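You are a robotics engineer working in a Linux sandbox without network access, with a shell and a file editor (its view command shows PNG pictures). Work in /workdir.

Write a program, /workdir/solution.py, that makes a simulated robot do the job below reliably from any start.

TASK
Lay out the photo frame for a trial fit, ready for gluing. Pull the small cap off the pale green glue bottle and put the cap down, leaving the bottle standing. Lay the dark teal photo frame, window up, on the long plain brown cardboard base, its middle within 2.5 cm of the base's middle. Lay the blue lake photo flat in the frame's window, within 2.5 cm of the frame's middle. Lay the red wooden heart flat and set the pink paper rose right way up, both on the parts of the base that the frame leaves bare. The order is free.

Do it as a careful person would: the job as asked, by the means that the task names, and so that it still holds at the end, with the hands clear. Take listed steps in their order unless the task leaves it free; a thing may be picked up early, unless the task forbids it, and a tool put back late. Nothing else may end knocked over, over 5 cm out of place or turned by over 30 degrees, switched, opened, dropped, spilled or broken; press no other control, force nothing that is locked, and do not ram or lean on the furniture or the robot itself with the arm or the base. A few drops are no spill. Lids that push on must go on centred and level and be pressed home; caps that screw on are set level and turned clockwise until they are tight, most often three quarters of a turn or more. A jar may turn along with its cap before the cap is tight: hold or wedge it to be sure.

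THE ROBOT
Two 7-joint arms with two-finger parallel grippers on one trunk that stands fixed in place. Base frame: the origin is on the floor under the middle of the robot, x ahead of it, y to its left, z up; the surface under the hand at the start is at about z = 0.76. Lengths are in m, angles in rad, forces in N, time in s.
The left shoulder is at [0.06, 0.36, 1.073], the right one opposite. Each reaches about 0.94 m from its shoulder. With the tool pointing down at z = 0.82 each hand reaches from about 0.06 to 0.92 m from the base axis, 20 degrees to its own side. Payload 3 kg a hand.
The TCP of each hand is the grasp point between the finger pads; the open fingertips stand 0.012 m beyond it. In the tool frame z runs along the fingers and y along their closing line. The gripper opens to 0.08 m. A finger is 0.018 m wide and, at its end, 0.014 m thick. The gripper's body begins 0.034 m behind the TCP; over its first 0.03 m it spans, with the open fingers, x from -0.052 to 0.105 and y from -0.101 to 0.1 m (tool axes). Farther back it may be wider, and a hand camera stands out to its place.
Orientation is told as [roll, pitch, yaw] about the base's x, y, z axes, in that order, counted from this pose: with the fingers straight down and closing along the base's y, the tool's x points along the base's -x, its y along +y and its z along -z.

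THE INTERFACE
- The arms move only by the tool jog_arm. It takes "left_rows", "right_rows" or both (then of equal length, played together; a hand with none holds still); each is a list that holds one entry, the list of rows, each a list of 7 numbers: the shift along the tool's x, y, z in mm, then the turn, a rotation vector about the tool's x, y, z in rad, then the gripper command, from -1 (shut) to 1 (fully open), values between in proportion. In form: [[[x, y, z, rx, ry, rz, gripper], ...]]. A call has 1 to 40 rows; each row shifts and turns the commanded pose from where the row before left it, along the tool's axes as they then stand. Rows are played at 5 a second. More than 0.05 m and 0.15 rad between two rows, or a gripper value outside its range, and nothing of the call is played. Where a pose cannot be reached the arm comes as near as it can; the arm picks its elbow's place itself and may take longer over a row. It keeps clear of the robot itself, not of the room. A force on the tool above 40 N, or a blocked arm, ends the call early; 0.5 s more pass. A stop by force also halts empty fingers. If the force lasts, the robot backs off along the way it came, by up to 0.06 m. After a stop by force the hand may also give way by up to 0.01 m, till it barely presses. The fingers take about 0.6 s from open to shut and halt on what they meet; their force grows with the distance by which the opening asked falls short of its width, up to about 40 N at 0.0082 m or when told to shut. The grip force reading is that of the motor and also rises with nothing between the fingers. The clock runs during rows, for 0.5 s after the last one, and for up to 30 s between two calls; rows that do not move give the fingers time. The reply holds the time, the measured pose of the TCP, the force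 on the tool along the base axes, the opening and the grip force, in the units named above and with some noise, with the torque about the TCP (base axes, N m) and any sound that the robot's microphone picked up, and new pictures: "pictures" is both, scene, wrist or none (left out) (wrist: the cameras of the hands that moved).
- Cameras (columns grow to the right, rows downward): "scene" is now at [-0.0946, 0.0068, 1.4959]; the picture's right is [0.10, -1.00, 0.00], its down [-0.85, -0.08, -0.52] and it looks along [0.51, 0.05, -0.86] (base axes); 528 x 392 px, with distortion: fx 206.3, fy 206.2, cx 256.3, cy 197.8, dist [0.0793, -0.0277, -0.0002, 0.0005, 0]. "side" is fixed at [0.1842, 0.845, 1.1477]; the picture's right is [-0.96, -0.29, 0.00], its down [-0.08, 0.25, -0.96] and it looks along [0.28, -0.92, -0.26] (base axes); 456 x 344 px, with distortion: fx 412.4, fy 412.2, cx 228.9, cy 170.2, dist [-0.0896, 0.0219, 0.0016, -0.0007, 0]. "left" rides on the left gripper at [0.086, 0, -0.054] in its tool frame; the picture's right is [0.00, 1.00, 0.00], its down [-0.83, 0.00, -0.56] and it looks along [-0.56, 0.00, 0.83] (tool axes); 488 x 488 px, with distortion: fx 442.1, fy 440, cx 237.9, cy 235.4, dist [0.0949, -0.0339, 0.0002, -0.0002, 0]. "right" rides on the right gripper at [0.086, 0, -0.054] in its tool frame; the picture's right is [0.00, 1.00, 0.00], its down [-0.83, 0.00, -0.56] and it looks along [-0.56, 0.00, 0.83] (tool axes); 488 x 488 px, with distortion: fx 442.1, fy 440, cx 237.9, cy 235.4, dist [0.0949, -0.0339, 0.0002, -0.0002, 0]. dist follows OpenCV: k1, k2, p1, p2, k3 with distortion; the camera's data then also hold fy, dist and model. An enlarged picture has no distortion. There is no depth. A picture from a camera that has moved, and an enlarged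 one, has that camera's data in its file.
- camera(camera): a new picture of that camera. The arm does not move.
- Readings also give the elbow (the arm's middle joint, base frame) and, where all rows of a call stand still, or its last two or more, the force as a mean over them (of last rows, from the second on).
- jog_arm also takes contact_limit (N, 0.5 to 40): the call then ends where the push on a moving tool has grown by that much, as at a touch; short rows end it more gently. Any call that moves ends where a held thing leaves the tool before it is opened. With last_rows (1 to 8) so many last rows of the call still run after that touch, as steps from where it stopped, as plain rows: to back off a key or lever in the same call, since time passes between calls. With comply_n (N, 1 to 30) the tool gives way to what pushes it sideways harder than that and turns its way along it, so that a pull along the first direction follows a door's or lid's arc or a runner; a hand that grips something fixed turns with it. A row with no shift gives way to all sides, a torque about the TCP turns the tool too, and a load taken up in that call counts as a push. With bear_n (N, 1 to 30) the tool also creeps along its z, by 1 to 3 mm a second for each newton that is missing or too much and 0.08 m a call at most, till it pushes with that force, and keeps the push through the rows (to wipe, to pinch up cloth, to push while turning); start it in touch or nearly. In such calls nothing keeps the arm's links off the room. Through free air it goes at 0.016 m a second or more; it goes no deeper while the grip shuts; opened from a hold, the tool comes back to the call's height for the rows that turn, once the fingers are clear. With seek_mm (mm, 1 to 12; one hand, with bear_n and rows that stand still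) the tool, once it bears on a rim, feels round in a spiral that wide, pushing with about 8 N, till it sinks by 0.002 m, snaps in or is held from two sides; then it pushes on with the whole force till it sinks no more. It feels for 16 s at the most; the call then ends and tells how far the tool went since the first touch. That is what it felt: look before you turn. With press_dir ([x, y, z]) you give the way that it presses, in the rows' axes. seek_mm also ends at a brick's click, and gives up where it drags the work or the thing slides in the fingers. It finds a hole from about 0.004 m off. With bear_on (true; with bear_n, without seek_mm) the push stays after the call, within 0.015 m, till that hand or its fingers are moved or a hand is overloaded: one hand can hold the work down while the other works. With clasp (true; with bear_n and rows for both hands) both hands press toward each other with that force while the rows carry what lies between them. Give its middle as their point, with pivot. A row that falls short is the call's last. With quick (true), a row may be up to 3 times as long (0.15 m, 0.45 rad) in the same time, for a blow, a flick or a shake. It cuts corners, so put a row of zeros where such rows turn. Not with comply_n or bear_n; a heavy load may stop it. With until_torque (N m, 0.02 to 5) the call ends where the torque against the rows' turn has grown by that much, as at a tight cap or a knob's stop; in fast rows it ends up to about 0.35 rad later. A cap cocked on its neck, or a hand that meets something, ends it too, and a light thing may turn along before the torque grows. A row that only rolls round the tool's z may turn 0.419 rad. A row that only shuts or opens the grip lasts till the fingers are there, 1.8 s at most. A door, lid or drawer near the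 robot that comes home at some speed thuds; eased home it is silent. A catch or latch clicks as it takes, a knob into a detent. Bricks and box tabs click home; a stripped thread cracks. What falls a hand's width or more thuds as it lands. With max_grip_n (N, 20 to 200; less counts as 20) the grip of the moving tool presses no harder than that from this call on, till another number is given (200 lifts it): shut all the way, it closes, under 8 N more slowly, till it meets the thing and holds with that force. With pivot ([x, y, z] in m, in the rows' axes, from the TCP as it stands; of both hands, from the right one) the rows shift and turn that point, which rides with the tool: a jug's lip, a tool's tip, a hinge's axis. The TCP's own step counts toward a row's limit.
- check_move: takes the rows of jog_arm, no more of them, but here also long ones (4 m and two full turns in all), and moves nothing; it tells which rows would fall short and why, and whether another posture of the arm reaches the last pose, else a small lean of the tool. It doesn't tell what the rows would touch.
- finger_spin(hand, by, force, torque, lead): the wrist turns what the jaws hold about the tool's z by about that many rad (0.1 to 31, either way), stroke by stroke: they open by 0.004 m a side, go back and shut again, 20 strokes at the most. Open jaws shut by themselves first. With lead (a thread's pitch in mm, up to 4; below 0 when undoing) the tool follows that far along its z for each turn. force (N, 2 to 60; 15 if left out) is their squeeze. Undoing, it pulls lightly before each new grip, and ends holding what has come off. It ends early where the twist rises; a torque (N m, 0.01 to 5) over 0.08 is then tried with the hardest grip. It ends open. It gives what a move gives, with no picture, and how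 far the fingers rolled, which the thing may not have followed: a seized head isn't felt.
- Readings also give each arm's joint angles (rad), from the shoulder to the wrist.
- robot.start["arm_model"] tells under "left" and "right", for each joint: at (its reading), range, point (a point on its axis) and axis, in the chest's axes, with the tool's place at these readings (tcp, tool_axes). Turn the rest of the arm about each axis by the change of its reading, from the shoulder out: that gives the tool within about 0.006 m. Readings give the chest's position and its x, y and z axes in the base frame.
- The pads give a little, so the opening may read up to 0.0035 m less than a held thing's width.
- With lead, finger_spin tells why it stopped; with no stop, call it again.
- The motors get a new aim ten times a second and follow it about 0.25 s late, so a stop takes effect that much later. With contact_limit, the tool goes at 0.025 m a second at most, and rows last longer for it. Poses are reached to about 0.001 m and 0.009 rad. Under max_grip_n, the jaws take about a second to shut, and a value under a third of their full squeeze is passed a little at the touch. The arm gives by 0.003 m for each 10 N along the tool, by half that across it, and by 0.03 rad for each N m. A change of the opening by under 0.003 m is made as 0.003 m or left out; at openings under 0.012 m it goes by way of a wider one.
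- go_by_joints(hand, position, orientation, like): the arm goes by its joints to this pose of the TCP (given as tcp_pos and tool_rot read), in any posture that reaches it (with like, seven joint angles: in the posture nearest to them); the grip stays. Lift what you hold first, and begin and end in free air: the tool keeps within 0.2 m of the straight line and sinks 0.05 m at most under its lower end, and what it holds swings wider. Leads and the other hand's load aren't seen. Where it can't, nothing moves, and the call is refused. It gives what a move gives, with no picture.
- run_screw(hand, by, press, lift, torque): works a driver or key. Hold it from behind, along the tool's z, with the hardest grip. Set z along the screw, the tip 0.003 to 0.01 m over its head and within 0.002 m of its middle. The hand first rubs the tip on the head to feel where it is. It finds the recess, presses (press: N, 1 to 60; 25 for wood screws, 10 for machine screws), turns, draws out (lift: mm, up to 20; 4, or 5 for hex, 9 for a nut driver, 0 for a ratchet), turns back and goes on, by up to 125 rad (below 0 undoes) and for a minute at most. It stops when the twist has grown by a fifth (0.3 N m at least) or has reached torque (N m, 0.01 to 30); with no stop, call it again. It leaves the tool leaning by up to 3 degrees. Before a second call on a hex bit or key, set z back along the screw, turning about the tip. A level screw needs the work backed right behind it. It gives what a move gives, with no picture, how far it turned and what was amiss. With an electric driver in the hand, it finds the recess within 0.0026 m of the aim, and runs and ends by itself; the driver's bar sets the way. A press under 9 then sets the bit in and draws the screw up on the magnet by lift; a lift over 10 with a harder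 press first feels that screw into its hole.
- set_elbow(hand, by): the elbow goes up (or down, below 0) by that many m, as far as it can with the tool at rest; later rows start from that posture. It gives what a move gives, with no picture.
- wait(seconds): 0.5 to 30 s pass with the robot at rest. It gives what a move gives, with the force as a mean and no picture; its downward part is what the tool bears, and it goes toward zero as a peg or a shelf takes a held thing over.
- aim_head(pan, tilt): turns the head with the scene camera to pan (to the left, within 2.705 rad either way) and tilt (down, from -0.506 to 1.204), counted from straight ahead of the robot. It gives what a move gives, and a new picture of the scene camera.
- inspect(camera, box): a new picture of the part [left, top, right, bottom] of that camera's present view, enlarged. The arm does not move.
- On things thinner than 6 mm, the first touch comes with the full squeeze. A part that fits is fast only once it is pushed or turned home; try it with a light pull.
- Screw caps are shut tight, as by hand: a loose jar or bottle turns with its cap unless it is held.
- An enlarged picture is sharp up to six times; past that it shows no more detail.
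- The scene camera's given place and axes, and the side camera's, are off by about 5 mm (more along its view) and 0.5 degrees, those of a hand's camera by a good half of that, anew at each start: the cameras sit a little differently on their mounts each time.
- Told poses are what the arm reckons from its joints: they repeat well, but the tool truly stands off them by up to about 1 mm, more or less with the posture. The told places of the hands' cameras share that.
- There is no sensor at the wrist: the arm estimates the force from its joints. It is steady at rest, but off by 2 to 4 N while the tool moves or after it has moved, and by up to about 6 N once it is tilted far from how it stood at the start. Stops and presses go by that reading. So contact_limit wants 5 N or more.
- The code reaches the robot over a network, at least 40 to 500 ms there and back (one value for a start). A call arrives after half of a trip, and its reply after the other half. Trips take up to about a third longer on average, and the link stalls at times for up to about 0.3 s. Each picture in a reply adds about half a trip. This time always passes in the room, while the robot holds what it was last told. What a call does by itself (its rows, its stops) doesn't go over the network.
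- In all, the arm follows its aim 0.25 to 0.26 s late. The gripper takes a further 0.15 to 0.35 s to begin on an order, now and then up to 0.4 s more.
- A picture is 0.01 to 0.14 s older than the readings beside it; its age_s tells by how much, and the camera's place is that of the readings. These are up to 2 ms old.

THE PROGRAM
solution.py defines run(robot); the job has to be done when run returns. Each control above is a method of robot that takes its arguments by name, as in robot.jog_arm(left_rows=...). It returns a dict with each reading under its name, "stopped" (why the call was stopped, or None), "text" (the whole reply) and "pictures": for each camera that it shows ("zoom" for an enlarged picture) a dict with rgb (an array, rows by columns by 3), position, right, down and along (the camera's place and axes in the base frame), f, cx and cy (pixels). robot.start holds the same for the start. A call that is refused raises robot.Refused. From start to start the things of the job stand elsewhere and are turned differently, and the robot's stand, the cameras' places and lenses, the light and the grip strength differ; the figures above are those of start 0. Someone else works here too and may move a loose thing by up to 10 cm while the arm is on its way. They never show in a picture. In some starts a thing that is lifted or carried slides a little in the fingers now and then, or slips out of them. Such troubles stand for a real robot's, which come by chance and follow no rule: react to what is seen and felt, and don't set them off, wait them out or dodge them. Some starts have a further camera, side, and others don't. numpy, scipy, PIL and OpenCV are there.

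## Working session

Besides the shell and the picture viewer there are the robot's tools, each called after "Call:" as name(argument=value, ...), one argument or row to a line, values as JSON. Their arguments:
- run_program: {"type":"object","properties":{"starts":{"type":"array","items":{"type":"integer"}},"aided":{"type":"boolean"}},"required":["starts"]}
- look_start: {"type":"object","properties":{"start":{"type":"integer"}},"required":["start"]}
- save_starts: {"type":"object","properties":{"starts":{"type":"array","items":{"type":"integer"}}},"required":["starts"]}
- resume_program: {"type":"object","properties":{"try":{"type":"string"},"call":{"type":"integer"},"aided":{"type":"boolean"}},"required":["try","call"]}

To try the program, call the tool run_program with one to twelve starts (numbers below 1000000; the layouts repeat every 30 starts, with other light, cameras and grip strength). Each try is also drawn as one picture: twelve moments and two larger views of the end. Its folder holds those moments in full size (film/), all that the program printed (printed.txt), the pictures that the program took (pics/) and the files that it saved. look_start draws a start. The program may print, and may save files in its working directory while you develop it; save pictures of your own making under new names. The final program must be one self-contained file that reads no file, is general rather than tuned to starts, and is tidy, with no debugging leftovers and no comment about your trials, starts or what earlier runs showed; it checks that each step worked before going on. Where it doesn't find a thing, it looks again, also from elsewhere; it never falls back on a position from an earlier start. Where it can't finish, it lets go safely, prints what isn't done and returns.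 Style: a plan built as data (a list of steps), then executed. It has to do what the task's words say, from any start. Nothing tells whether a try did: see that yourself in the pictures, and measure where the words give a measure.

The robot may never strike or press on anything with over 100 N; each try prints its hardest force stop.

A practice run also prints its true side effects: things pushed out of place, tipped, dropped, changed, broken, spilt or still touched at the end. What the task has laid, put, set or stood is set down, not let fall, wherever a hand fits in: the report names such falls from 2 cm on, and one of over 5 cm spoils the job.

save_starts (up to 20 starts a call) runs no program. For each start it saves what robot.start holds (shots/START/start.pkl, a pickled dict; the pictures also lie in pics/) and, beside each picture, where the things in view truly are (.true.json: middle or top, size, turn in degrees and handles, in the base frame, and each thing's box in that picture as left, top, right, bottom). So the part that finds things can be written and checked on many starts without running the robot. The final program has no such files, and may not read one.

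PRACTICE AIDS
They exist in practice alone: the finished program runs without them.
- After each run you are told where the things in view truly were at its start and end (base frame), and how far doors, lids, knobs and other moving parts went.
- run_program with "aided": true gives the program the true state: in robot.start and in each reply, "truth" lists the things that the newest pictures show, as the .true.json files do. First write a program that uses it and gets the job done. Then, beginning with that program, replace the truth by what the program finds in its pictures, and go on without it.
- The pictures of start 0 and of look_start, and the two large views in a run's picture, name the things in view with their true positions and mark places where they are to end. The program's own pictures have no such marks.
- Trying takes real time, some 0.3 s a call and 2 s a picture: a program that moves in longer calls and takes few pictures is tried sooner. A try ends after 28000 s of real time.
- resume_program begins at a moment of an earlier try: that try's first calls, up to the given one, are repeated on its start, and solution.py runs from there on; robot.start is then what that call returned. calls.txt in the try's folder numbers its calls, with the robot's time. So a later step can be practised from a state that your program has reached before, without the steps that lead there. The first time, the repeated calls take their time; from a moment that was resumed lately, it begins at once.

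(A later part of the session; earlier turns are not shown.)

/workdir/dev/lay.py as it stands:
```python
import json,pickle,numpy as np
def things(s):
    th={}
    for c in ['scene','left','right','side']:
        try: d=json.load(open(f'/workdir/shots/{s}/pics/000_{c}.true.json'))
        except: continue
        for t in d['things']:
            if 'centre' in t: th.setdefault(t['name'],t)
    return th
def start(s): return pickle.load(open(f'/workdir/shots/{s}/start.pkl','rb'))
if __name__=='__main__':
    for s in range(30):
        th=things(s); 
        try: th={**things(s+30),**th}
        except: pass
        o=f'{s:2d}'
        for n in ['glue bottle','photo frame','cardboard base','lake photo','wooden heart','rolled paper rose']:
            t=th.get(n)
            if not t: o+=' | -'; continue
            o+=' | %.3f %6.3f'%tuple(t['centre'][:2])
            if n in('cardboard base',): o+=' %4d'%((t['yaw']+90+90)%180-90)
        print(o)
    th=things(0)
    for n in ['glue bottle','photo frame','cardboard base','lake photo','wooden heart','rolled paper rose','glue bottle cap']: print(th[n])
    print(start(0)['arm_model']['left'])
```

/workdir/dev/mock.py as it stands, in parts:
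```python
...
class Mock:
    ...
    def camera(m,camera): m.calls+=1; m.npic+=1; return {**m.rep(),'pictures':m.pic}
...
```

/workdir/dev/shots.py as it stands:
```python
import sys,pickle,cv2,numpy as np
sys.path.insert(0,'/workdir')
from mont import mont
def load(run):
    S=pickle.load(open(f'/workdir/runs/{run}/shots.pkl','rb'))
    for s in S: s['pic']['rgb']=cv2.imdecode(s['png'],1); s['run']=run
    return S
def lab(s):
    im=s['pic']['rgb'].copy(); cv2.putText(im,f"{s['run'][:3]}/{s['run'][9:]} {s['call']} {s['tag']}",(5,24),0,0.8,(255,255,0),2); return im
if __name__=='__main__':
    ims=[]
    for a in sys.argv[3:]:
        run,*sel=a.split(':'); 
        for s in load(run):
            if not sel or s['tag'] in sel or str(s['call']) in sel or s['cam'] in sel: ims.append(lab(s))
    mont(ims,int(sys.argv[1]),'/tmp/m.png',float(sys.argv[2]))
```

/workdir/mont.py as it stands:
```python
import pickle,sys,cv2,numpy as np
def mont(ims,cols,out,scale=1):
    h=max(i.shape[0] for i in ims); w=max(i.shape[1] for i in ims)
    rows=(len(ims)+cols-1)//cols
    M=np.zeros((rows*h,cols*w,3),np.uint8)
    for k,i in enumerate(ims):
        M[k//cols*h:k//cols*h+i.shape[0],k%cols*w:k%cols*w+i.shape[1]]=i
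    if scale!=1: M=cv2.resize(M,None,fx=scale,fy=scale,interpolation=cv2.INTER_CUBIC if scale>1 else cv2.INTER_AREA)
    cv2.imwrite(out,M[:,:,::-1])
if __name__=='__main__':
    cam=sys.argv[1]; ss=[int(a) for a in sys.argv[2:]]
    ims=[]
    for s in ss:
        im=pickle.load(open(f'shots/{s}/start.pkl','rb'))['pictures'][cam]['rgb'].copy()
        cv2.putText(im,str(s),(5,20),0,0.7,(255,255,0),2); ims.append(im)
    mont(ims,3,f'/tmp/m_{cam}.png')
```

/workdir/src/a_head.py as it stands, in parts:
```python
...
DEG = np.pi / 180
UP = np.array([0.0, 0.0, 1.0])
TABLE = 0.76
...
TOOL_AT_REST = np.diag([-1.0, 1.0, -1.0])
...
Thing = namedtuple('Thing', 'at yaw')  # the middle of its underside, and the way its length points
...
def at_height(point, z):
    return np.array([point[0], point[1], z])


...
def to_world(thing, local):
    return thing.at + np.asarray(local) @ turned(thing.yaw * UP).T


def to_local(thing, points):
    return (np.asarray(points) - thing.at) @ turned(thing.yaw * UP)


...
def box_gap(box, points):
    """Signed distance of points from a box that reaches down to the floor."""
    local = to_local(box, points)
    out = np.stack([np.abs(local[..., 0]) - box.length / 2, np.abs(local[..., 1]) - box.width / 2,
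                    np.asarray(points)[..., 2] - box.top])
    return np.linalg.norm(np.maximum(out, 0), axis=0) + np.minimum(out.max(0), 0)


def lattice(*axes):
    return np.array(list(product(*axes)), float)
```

```bash
cd /workdir/dev; python3 shots.py 5 0.72 012_start4:zoom:right && cp /tmp/m.png /tmp/m1.png; python3 lay.py | head -38 | cut -c1-420; cat xlib.py | head -30
```

```text
 0 | 0.503  0.260 | 0.464  0.041 | 0.542 -0.185    1 | 0.600 -0.060 | 0.588 -0.290 | 0.339 -0.341
 1 | 0.726  0.083 | 0.363 -0.037 | 0.504 -0.296   87 | 0.600 -0.060 | 0.678 -0.354 | 0.412 -0.364
 2 | 0.859  0.038 | 0.469  0.002 | 0.644 -0.194  -78 | 0.750 -0.010 | 0.817 -0.244 | 0.549 -0.397
 3 | 0.661  0.194 | 0.508 -0.033 | 0.629 -0.262  -90 | 0.750 -0.110 | 0.841 -0.278 | 0.594 -0.463
 4 | 0.684  0.081 | 0.560  0.103 | 0.682 -0.182  -52 | 0.750 -0.010 | 0.872 -0.288 | 0.517 -0.299
 5 | 0.687  0.160 | 0.513 -0.051 | 0.708 -0.234   19 | 0.800 -0.060 | 0.831 -0.379 | 0.538 -0.293
 6 | 0.759  0.309 | 0.507 -0.017 | 0.679 -0.212  -90 | 0.800 -0.060 | 0.853 -0.257 | 0.584 -0.239
 7 | 0.712  0.216 | 0.509 -0.041 | 0.691 -0.205   16 | 0.800 -0.060 | 0.804 -0.369 | 0.498 -0.252
 8 | 0.783  0.173 | 0.459  0.106 | 0.571 -0.178   -9 | 0.650 -0.010 | 0.744 -0.303 | 0.503 -0.311
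 9 | 0.801  0.102 | 0.608 -0.005 | 0.629 -0.212  -90 | 0.750 -0.060 | 0.775 -0.251 | 0.516 -0.382
10 | 0.750  0.106 | 0.431 -0.006 | 0.629 -0.262  -90 | 0.750 -0.110 | 0.743 -0.282 | 0.581 -0.418
11 | 0.828 -0.009 | 0.412  0.051 | 0.579 -0.212  -90 | 0.700 -0.060 | 0.799 -0.239 | 0.483 -0.359
12 | 0.841  0.007 | 0.593 -0.071 | 0.629 -0.262  -90 | 0.750 -0.110 | 0.769 -0.423 | 0.414 -0.383
13 | 0.581  0.216 | 0.397  0.036 | 0.551 -0.202  -19 | 0.650 -0.010 | 0.747 -0.222 | 0.462 -0.346
14 | 0.644  0.012 | 0.482 -0.029 | 0.596 -0.178   -6 | 0.700 -0.060 | 0.690 -0.288 | 0.443 -0.321
15 | 0.886  0.096 | 0.526  0.093 | 0.679 -0.212  -90 | 0.800 -0.060 | 0.851 -0.245 | 0.540 -0.276
16 | 0.752  0.312 | 0.445 -0.035 | 0.629 -0.212  -90 | 0.750 -0.060 | 0.790 -0.375 | 0.517 -0.373
17 | 0.915  0.103 | 0.598  0.041 | 0.683 -0.199   15 | 0.750 -0.060 | 0.804 -0.368 | 0.477 -0.321
18 | 0.751 -0.002 | 0.526 -0.134 | 0.679 -0.262  -90 | 0.800 -0.110 | 0.868 -0.371 | 0.533 -0.460
19 | 0.735  0.021 | 0.457 -0.134 | 0.629 -0.212  -90 | 0.750 -0.060 | 0.738 -0.297 | 0.476 -0.236
20 | 0.875  0.112 | 0.545  0.135 | 0.679 -0.162  -90 | 0.800 -0.010 | 0.815 -0.246 | 0.498 -0.261
21 | 0.780  0.310 | 0.621  0.070 | 0.700 -0.179  -12 | 0.800 -0.060 | 0.806 -0.292 | 0.496 -0.281
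22 | 0.826  0.146 | 0.567 -0.024 | 0.723 -0.265  -52 | 0.800 -0.060 | 0.897 -0.309 | 0.605 -0.421
23 | 0.724  0.253 | 0.319 -0.048 | 0.479 -0.112  -90 | 0.600  0.040 | 0.647 -0.190 | 0.398 -0.316
24 | 0.793  0.116 | 0.346 -0.118 | 0.605 -0.214    3 | 0.650 -0.110 | 0.667 -0.411 | 0.382 -0.275
25 | 0.635  0.326 | 0.535  0.048 | 0.579 -0.212  -90 | 0.700 -0.060 | 0.700 -0.246 | 0.423 -0.299
26 | 0.626  0.062 | 0.462  0.047 | 0.540 -0.187    8 | 0.600 -0.060 | 0.658 -0.289 | 0.481 -0.379
27 | 0.701  0.278 | 0.564  0.040 | 0.700 -0.211  -76 | 0.800 -0.010 | 0.839 -0.314 | 0.552 -0.310
28 | 0.679  0.364 | 0.548  0.079 | 0.629 -0.162  -90 | 0.750 -0.010 | 0.769 -0.197 | 0.539 -0.329
29 | 0.786  0.192 | 0.353  0.098 | 0.479 -0.112  -90 | 0.600  0.040 | 0.629 -0.232 | 0.424 -0.334
{'name': 'glue bottle', 'centre': [0.503, 0.26, 0.824], 'size': [0.039, 0.039, 0.128], 'yaw': 53.0, 'tilt': 0, 'foot_top_z': [0.76, 0.888], 'box': [206, 144, 219, 167]}
{'name': 'photo frame', 'centre': [0.464, 0.041, 0.765], 'size': [0.113, 0.157, 0.01], 'yaw': -90.0, 'tilt': 0, 'foot_top_z': [0.76, 0.77], 'box': [247, 159, 275, 190]}
{'name': 'cardboard base', 'centre': [0.542, -0.185, 0.765], 'size': [0.106, 0.238, 0.01], 'yaw': 91.0, 'tilt': 0, 'foot_top_z': [0.76, 0.77], 'box': [301, 143, 323, 187]}
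{'name': 'lake photo', 'centre': [0.6, -0.06, 0.761], 'corners': [[0.652, -0.086, 0.76], [0.644, -0.023, 0.76], [0.548, -0.034, 0.76], [0.556, -0.098, 0.76]], 'top_z': 0.762, 'own_corners': [[0.548, -0.034, 0.76], [0.556, -0.098, 0.76], [0.652, -0.086, 0.76], [0.644, -0.023, 0.76]], 'lies_open': 1.0, 'box': [278, 145, 293, 161]}
{'name': 'wooden heart', 'centre': [0.588, -0.29, 0.762], 'size': [0.032, 0.029, 0.004], 'yaw': -76.0, 'tilt': 0, 'foot_top_z': [0.76, 0.764], 'box': [331, 156, 339, 161]}
{'name': 'rolled paper rose', 'centre': [0.339, -0.341, 0.766], 'size': [0.025, 0.024, 0.012], 'yaw': -109.0, 'tilt': 0, 'foot_top_z': [0.76, 0.772], 'box': [352, 204, 358, 209]}
{'name': 'glue bottle cap', 'centre': [0.503, 0.26, 0.88], 'size': [0.015, 0.015, 0.023], 'yaw': 53.0, 'tilt': 0, 'foot_top_z': [0.869, 0.892], 'box': [207, 141, 211, 148]}
{'at': [0.08744, 0.07871, 0.04957, 1.96088, -0.00436, 1.10252, 0.13963], 'range': [[-2.86234, 2.86234], [-1.72788, 1.72788], [-2.86234, 2.86234], [0.10472, 3.03687], [-2.86234, 2.86234], [-0.57596, 3.12414], [-3.64774, 2.07694]], 'point': [[0.06, 0.36, 0.0], [0.06, 0.36, 0.0], [0.0848, 0.3578, 0.315], [0.1662, 0.3466, 0.3085], [0.5425, 0.2943, 0.2087], [0.5425, 0.2943, 0.2087], [0.6296, 0.2821, 0.1017]], 'axis': [[0.
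import numpy as np, cv2, time, pickle
from scipy.spatial.transform import Rotation as Rot
R0=np.diag([-1.,1.,-1.])
def rpy2R(r): return Rot.from_euler('xyz',r).as_matrix()@R0
def R2rpy(R): return Rot.from_matrix(R@R0.T).as_euler('xyz')
def rv(v): return Rot.from_rotvec(v).as_matrix()
def Rz(a): return rv([0,0,a])
def unit(v): v=np.asarray(v,float); return v/np.linalg.norm(v)
def frame_zy(z,y):
    z=unit(z); y=np.asarray(y,float); y=unit(y-z*(y@z)); return np.column_stack([np.cross(y,z),y,z])
D=np.radians
class X:
    def __init__(s,robot):
        s.r=robot; s.last=robot.start
        s.grip={h:(1.0 if robot.start[h+'_opening']>0.078 else robot.start[h+'_opening']/0.04-1) for h in('left','right')}
        s.truth={}
        s.note(robot.start)
    def note(s,rep):
        if 'left_tcp_pos' in rep: s.last=rep
        tr=rep.get('truth')
        if tr:
            if isinstance(tr,dict): tr=tr.get('things',tr)
            for t in tr:
                if 'centre' in t: s.truth[t['name']]=t
        return rep
    def pose(s,h): return np.array(s.last[h+'_tcp_pos']),rpy2R(s.last[h+'_tool_rot'])
    def rows(s,h,way,step=0.04,turn=0.13,grip=None):
        p,R=s.pose(h); out=[]; g=s.grip[h] if grip is None else grip
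        for p1,R1 in way:
            p1=p if p1 is None else np.array(p1,float); R1=R if R1 is None else R1
```

View /tmp/m1.png

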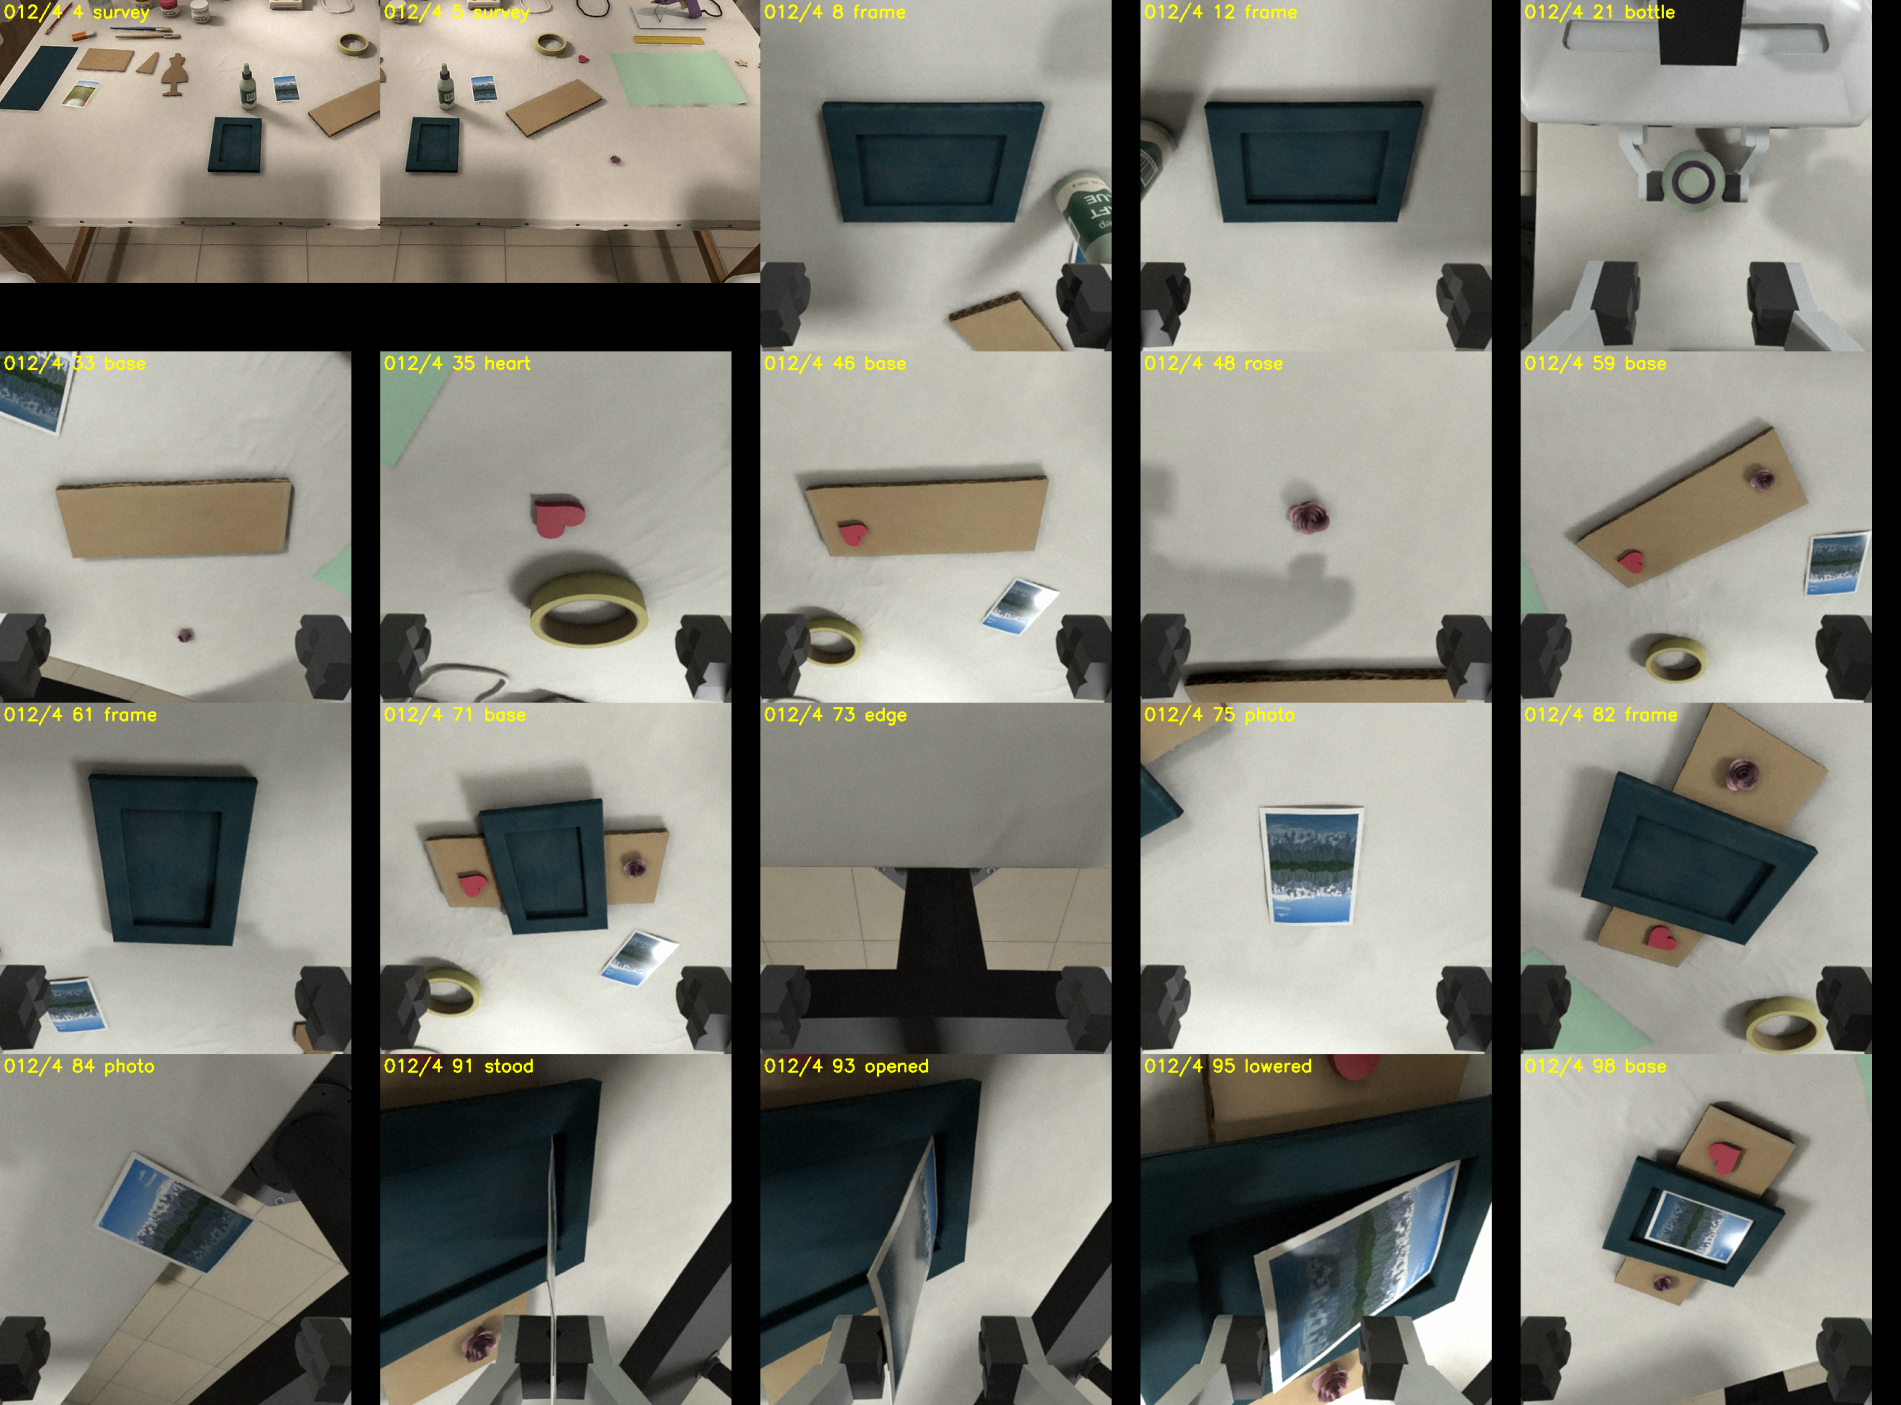

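View /workdir/start0/pics/000_scene.png

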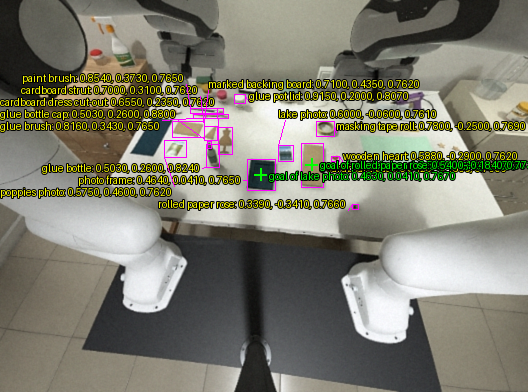

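```bash
cd /workdir/dev; python3 - <<'E'
exec(open('/workdir/src/a_head.py').read())
import lay
np.set_printoptions(precision=3,suppress=True,linewidth=200)
rows={}
for s in range(40):
    st=lay.start(s)
    for c in ('left','right','scene'):
        p=st['pictures'][c]
        if c!='scene':
            R=Rotation.from_euler('xyz',st[c+'_tool_rot']).as_matrix()@TOOL_AT_REST
            pl=(np.array(p['position'])-st[c+'_tcp_pos'])@R; al=np.array(p['along'])@R
        else: pl=np.array(p['position']); al=np.array(p['along'])
        rows.setdefault(c,[]).append([*pl,*al,*p['rgb'].shape[:2],p['f'],p['cx'],p['cy'],*(p.get('dist') if p.get('dist') is not None else [9]*5)])
        rows.setdefault('m',set()).add((c,p.get('model'),tuple(sorted(p))))
print(rows.pop('m'))
for c,v in rows.items(): print(c); print(np.min(v,0)); print(np.max(v,0))
print({k:type(v) for k,v in p.items()})
th=lay.things(4)
for n,t in th.items(): print(n,t['centre'],t.get('size'),t.get('yaw'))
print(sorted({lay.things(s)['photo frame']['yaw'] for s in range(30)}))
print(sorted({n for s in range(40) for n in lay.things(s)}))
E
```

```text
{('left', 'radial', ('age_s', 'along', 'cx', 'cy', 'dist', 'down', 'f', 'fy', 'model', 'position', 'rgb', 'right')), ('scene', 'radial', ('age_s', 'along', 'cx', 'cy', 'dist', 'down', 'f', 'fy', 'model', 'position', 'rgb', 'right')), ('right', 'radial', ('age_s', 'along', 'cx', 'cy', 'dist', 'down', 'f', 'fy', 'model', 'position', 'rgb', 'right'))}
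left
[  0.085  -0.002  -0.055  -0.564  -0.003   0.826 488.    488.    442.1   237.9   235.4     0.095  -0.034   0.     -0.      0.   ]
[  0.088   0.001  -0.054  -0.56    0.002   0.828 488.    488.    442.1   237.9   235.4     0.095  -0.034   0.     -0.      0.   ]
right
[  0.085  -0.001  -0.054  -0.564  -0.003   0.826 488.    488.    442.1   237.9   235.4     0.095  -0.034   0.     -0.      0.   ]
[  0.087   0.001  -0.053  -0.56    0.003   0.828 488.    488.    442.1   237.9   235.4     0.095  -0.034   0.     -0.      0.   ]
scene
[ -0.095  -0.02    1.496   0.515  -0.167  -0.856 392.    528.    202.6   256.3   197.8     0.079  -0.028  -0.      0.001   0.   ]
[ -0.073   0.018   1.53    0.821   0.166  -0.568 392.    528.    268.7   256.3   197.8     0.079  -0.028  -0.      0.001   0.   ]
{'position': <class 'numpy.ndarray'>, 'right': <class 'numpy.ndarray'>, 'down': <class 'numpy.ndarray'>, 'along': <class 'numpy.ndarray'>, 'f': <class 'float'>, 'cx': <class 'float'>, 'cy': <class 'float'>, 'fy': <class 'float'>, 'dist': <class 'numpy.ndarray'>, 'model': <class 'str'>, 'age_s': <class 'float'>, 'rgb': <class 'numpy.ndarray'>}
glue bottle [0.684, 0.081, 0.824] [0.039, 0.039, 0.128] 171.0
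photo frame [0.56, 0.103, 0.765] [0.113, 0.157, 0.01] -90.0
lake photo [0.75, -0.01, 0.761] None None
wooden heart [0.872, -0.288, 0.762] [0.032, 0.029, 0.004] -4.0
cardboard base [0.682, -0.182, 0.765] [0.106, 0.238, 0.01] -142.0
rolled paper rose [0.517, -0.299, 0.766] [0.025, 0.024, 0.012] -150.0
glue bottle cap [0.684, 0.081, 0.88] [0.015, 0.015, 0.023] 171.0
cardboard dress cut-out [0.805, 0.285, 0.762] [0.067, 0.172, 0.003] -85.0
poppies photo [0.725, 0.51, 0.762] None None
[-90.0]
['cardboard base', 'cardboard dress cut-out', 'cardboard strut', 'glue bottle', 'glue bottle cap', 'glue brush', 'glue pot', 'glue pot lid', 'green paper sheet', 'lake photo', 'marked backing board', 'masking tape roll', 'paint brush', 'photo frame', 'poppies photo', 'rolled paper rose', 'teal cover paper', 'wooden heart']
```

```bash
cd /workdir; cat > src/d_vision.py <<'E'
# ---------------------------------------------------------------- seeing

FINGERS_IN_VIEW = 0.27  # a hand camera's picture is used down to this tangent; the fingers lie below
PHOTO_PRINT = (0.091, 0.058)  # the picture inside the photo's white margin
COLLAR_HEIGHT = 0.102
COLLAR_RADIUS = 0.011


def ramp(values, none, full):
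    return np.clip((values - none) / (full - none), 0, 1)


def smooth(layer, cells):
    return cv2.blur(cv2.blur(layer.astype(np.float32), (int(cells) | 1,) * 2), (int(cells) | 1,) * 2)


# How much a colour looks like each thing: log red and blue against green, and log green, all against the table's.
LOOKS = {
    'frame': lambda red, blue, light: ramp(red, -0.1, -0.22) * ramp(blue - red, 0.15, 0.28) * ramp(light, -0.55, -0.85),
    'base': lambda red, blue, light: ramp(red - blue, 0.14, 0.26) * ramp(blue, -0.06, -0.14) * ramp(red, -0.02, 0.04)
                                     * ramp(red, 0.4, 0.3) * ramp(light, -1.1, -0.8),
    'photo': lambda red, blue, light: ramp(blue - red, 0.12, 0.3) * ramp(light + blue, -1.0, -0.75),
    'heart': lambda red, blue, light: ramp(red, 0.3, 0.55) * ramp(blue, -0.12, 0.0),
    'rose': lambda red, blue, light: ramp(red, 0.08, 0.18) * ramp(red, 0.6, 0.48) * ramp(blue, -0.08, 0.0)
                                     * ramp(red - blue, 0.02, 0.1),
    'collar': lambda red, blue, light: ramp(red, 0.0, 0.06) * ramp(blue, 0.02, 0.08) * ramp(light, -0.4, -0.8),
    'glue': lambda red, blue, light: ramp(red, -0.01, -0.05) * ramp(red + blue, -0.05, -0.12),
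}


def pixels_of(picture, points):
    """Columns and rows at which a picture shows points."""
    local = (points - picture['position']) @ np.array([picture['right'], picture['down'], picture['along']]).T
    x, y = (local[..., k] / np.maximum(local[..., 2], 0.001) for k in (0, 1))
    k1, k2, p1, p2, k3 = picture.get('dist', np.zeros(5))
    square = np.minimum(x * x + y * y, 2.5)
    radial = 1 + square * (k1 + square * (k2 + square * k3))
    return (picture['cx'] + picture['f'] * (x * radial + 2 * p1 * x * y + p2 * (square + 2 * x * x)),
            picture['cy'] + picture.get('fy', picture['f']) * (y * radial + p1 * (square + 2 * y * y) + 2 * p2 * x * y))


class View:
    """Pictures from one place, redrawn as a square-celled chart of the table's plane."""

    def __init__(self, pictures, middle, span, step, lowest=np.inf):
        self.eye, self.step = pictures[0]['position'], step
        self.origin = np.asarray(middle[:2]) - span / 2
        cells = np.arange(int(span / step)) * step
        self.places = np.stack(np.broadcast_arrays(self.origin[0] + cells[:, None], self.origin[1] + cells, TABLE), -1)
        total, weights = 0, 0
        for picture in pictures:
            height, width = picture['rgb'].shape[:2]
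            column, row = (values.astype(np.float32) for values in pixels_of(picture, self.places))
            last = min(height - 1, picture['cy'] + lowest * picture['f'])
            weight = np.maximum(np.min([column, width - 1 - column, row, last - row], axis=0), 0)
            colours = cv2.GaussianBlur(picture['rgb'].astype(np.float32), (0, 0), 0.8)
            total = total + weight[..., None] * np.log(cv2.remap(colours, column, row, cv2.INTER_LINEAR) + 8)
            weights = weights + weight
        self.seen = weights > 0
        self.logs = total / np.maximum(weights, 1e-6)[..., None]
        self.tint = None

    def balance(self, edge):
        """Tells colours apart from that of the bare table nearby, which changes with the light."""
        tint = self.logs - self.logs[..., 1:2] * np.float32([1, 0, 1])
        tint = tint[..., [0, 2, 1]]
        table = self.seen & (self.places[..., 0] > edge + 0.005) & (self.places[..., 0] < edge + 0.75)
        table = table if table.sum() > 1000 else self.seen
        low, high = np.percentile(tint[table][:, 2], [65, 95])
        white = np.median(tint[table & (tint[..., 2] >= low) & (tint[..., 2] <= high)], axis=0)
        self.tint = tint - white
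        for _ in range(3):
            bare = table & (np.abs(self.tint[..., :2]).max(-1) < 0.05) & (self.tint[..., 2] > -0.35)
            self.tint = tint - white - smooth((tint - white) * bare[..., None], 90) / (smooth(bare, 90) + 0.01)[..., None]
        return self

    def like(self, name):
        return (LOOKS[name](*np.moveaxis(self.tint, -1, 0)) * self.seen).astype(np.float32)

    def scale(self, z):
        """How much larger things at a height are drawn on the chart."""
        return (self.eye[2] - TABLE) / (self.eye[2] - z)

    def place(self, cell, z):
        """The point at a height that a cell of the chart shows."""
        drawn = self.origin + self.step * np.asarray(cell)
        return at_height(self.eye[:2] + (drawn - self.eye[:2]) / self.scale(z), z)

    def sample(self, layer, points, outside=np.nan):
        """What a layer of the chart holds where it shows points."""
        drawn = self.eye[:2] + (points[..., :2] - self.eye[:2]) * self.scale(points[..., 2:])
        cells = np.moveaxis((drawn - self.origin) / self.step, -1, 0)
        return ndimage.map_coordinates(layer.astype(np.float32), cells, order=1, cval=outside)

    def covered(self, box, margin):
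        """The cells that show a box, or come within a margin of it."""
        drawn = self.eye + (self.places - self.eye) / self.scale(box.top)
        return np.minimum(box_gap(box, drawn), box_gap(box, self.places)) < margin

    def best_box(self, evidence, known, allowed, size, z, yaws):
        """Where a level rectangle is best filled with evidence and has none beside it: score, middle and yaw."""
        layers = np.dstack([evidence * known, known, allowed]).astype(np.float32)
        shrink = max(1, int(min(size) / self.step / 16))
        count = len(layers) // shrink
        layers = cv2.resize(layers[:count * shrink, :count * shrink], (count, count), interpolation=cv2.INTER_AREA)
        length, width = (np.array(size) * self.scale(z) / self.step / shrink).round().astype(int)
        rim, best = max(2, width // 5), (-1.0, None, 0.0)
        for yaw in yaws:
            warp = cv2.getRotationMatrix2D((count / 2, count / 2), -yaw / DEG, 1) + [[0, 0, count // 4], [0, 0, count // 4]]
            spun = cv2.warpAffine(layers, warp, (count * 3 // 2,) * 2)
            means = [cv2.blur(spun[..., :2], (across | 1, along | 1), borderType=cv2.BORDER_CONSTANT)
                     for along, across in ((length, width), (rim, width), (length, rim))]
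            inside, ends, sides = (mean[..., 0] / np.maximum(mean[..., 1], 0.45) for mean in means)
            beside = [np.roll(mean, way * (extent // 2 + rim), axis) for way in (-1, 1)
                      for axis, (mean, extent) in enumerate(((ends, length), (sides, width)))]
            score = np.where(spun[..., 2] > 0.5, inside - 0.7 * np.max(beside, axis=0) - 0.3 * np.mean(beside, axis=0), -1)
            row, column = np.unravel_index(np.argmax(score), score.shape)
            if score[row, column] > best[0]:
                cell = (cv2.invertAffineTransform(warp) @ [column, row, 1])[::-1]
                best = score[row, column], self.place((cell + 0.5) * shrink - 0.5, z), yaw
        return best

    def snap(self, layer, guess, size, depth=0.0, reach=0.006):
        """Fits a level rectangle to the line where a layer falls off; gives it, and how much of each side was seen.

        A solid one of some depth shows its lower edge on the sides that face the camera.
        """
        normals = np.repeat([[1, 0, 0], [-1, 0, 0], [0, 1, 0], [0, -1, 0]], 12, axis=0)
        tangents = np.cross(UP, normals)
        along = np.tile(np.linspace(-0.42, 0.42, 12), 4) * (np.abs(tangents[:, :2]) @ size)
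        outline = normals * [*size, 0] / 2 + along[:, None] * tangents
        levers = np.column_stack([normals[:, :2], -along, np.abs(normals[:, :2]) / 2])
        layer = np.where(self.seen, layer, np.nan)
        for reach in (reach, 0.6 * reach, 0.5 * reach):
            facing = ((to_local(guess, self.eye) - outline) * normals).sum(1) > 0
            offsets = np.arange(-reach - 0.001, reach + 0.00101, 0.00025)
            local = ((outline - depth * facing[:, None] * UP)[:, None, None] + offsets[:, None, None] * normals[:, None, None]
                     + np.linspace(-0.003, 0.003, 7)[:, None] * tangents[:, None, None])
            profile = self.sample(layer, to_world(guess, local)).mean(2)
            fall = np.nan_to_num(profile[:, :-8] - profile[:, 8:])
            peak = fall.max(1, keepdims=True)
            crest = np.maximum(fall - 0.7 * peak, 0) * (np.abs(np.arange(fall.shape[1]) - fall.argmax(1)[:, None]) < 8)
            miss = crest @ offsets[4:-4] / (crest.sum(1) + 1e-9)
            clear = ramp(peak[:, 0], 0.03, 0.15)
            fit = optimize.least_squares(lambda x: np.r_[clear * (levers @ x - miss), 0.05 * x[:2], 0.005 * x[2], x[3:]],
                                         np.zeros(5), loss='cauchy', f_scale=0.0008, x_scale=[1, 1, 20, 1, 1]).x
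            guess = Thing(to_world(guess, [*fit[:2], 0]), guess.yaw + fit[2])
        self.fit = fit
        return guess, (clear * (np.abs(levers @ fit - miss) < 0.0015)).reshape(4, -1).mean(1)

    def centroid(self, evidence, guess, radius):
        """The middle of the patch of evidence around a point, with its gaps and hollows filled."""
        disc = lattice(*[np.linspace(-radius, radius, 61)] * 2, [0])
        for _ in range(3):
            inside = disc[(self.sample(evidence, guess + disc, 0) > 0.5) & (np.linalg.norm(disc, axis=1) < radius)]
            if len(inside) < 10:
                break
            moments = cv2.moments(cv2.convexHull(1000 * inside[:, :2].astype(np.float32)))
            guess = guess + np.array([moments['m10'], moments['m01'], 0]) / max(1000 * moments['m00'], 1)
        return guess
E
cat > dev/v0.py <<'E'
import glob,os,time
exec(open('/workdir/src/a_head.py').read()); exec(open('/workdir/src/d_vision.py').read())
import shots,sys
sys.path.insert(0,'/workdir'); from mont import mont
def arr(p): return {k:(np.array(v) if isinstance(v,list) else v) for k,v in p.items() if v is not None}
ims=[]
for run in ['012_start1','012_start17','012_start22','012_start23']:
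    S=shots.load(run); z=[arr(s['pic']) for s in S if s['cam']=='zoom'][:2]
    T=[s for s in S if s['cam']=='zoom'][0]['truth']; edge=T['photo'][0][0]-0.38
    t=time.time(); v=View(z,[0.7,0],1.25,0.002).balance(edge); print(time.time()-t)
    f=lambda a:np.ascontiguousarray(np.clip(a,0,255).astype(np.uint8)[::-1,::-1][110:])
    ims.append(f(128+v.tint[...,[0,2,1]]*[600,100,600]))
    ims.append(f(255*np.dstack([v.like('base'),v.like('frame'),v.like('photo')])))
    ims.append(f(255*np.dstack([np.maximum(v.like('rose'),v.like('heart')),np.maximum(v.like('glue')*0.6,v.like('heart')),v.like('collar')])))
mont(ims,3,'/tmp/m.png',0.9)
E
cd dev; python3 v0.py
```

```text
0.23843646049499512
0.1966710090637207
0.17936086654663086
0.1619114875793457
```

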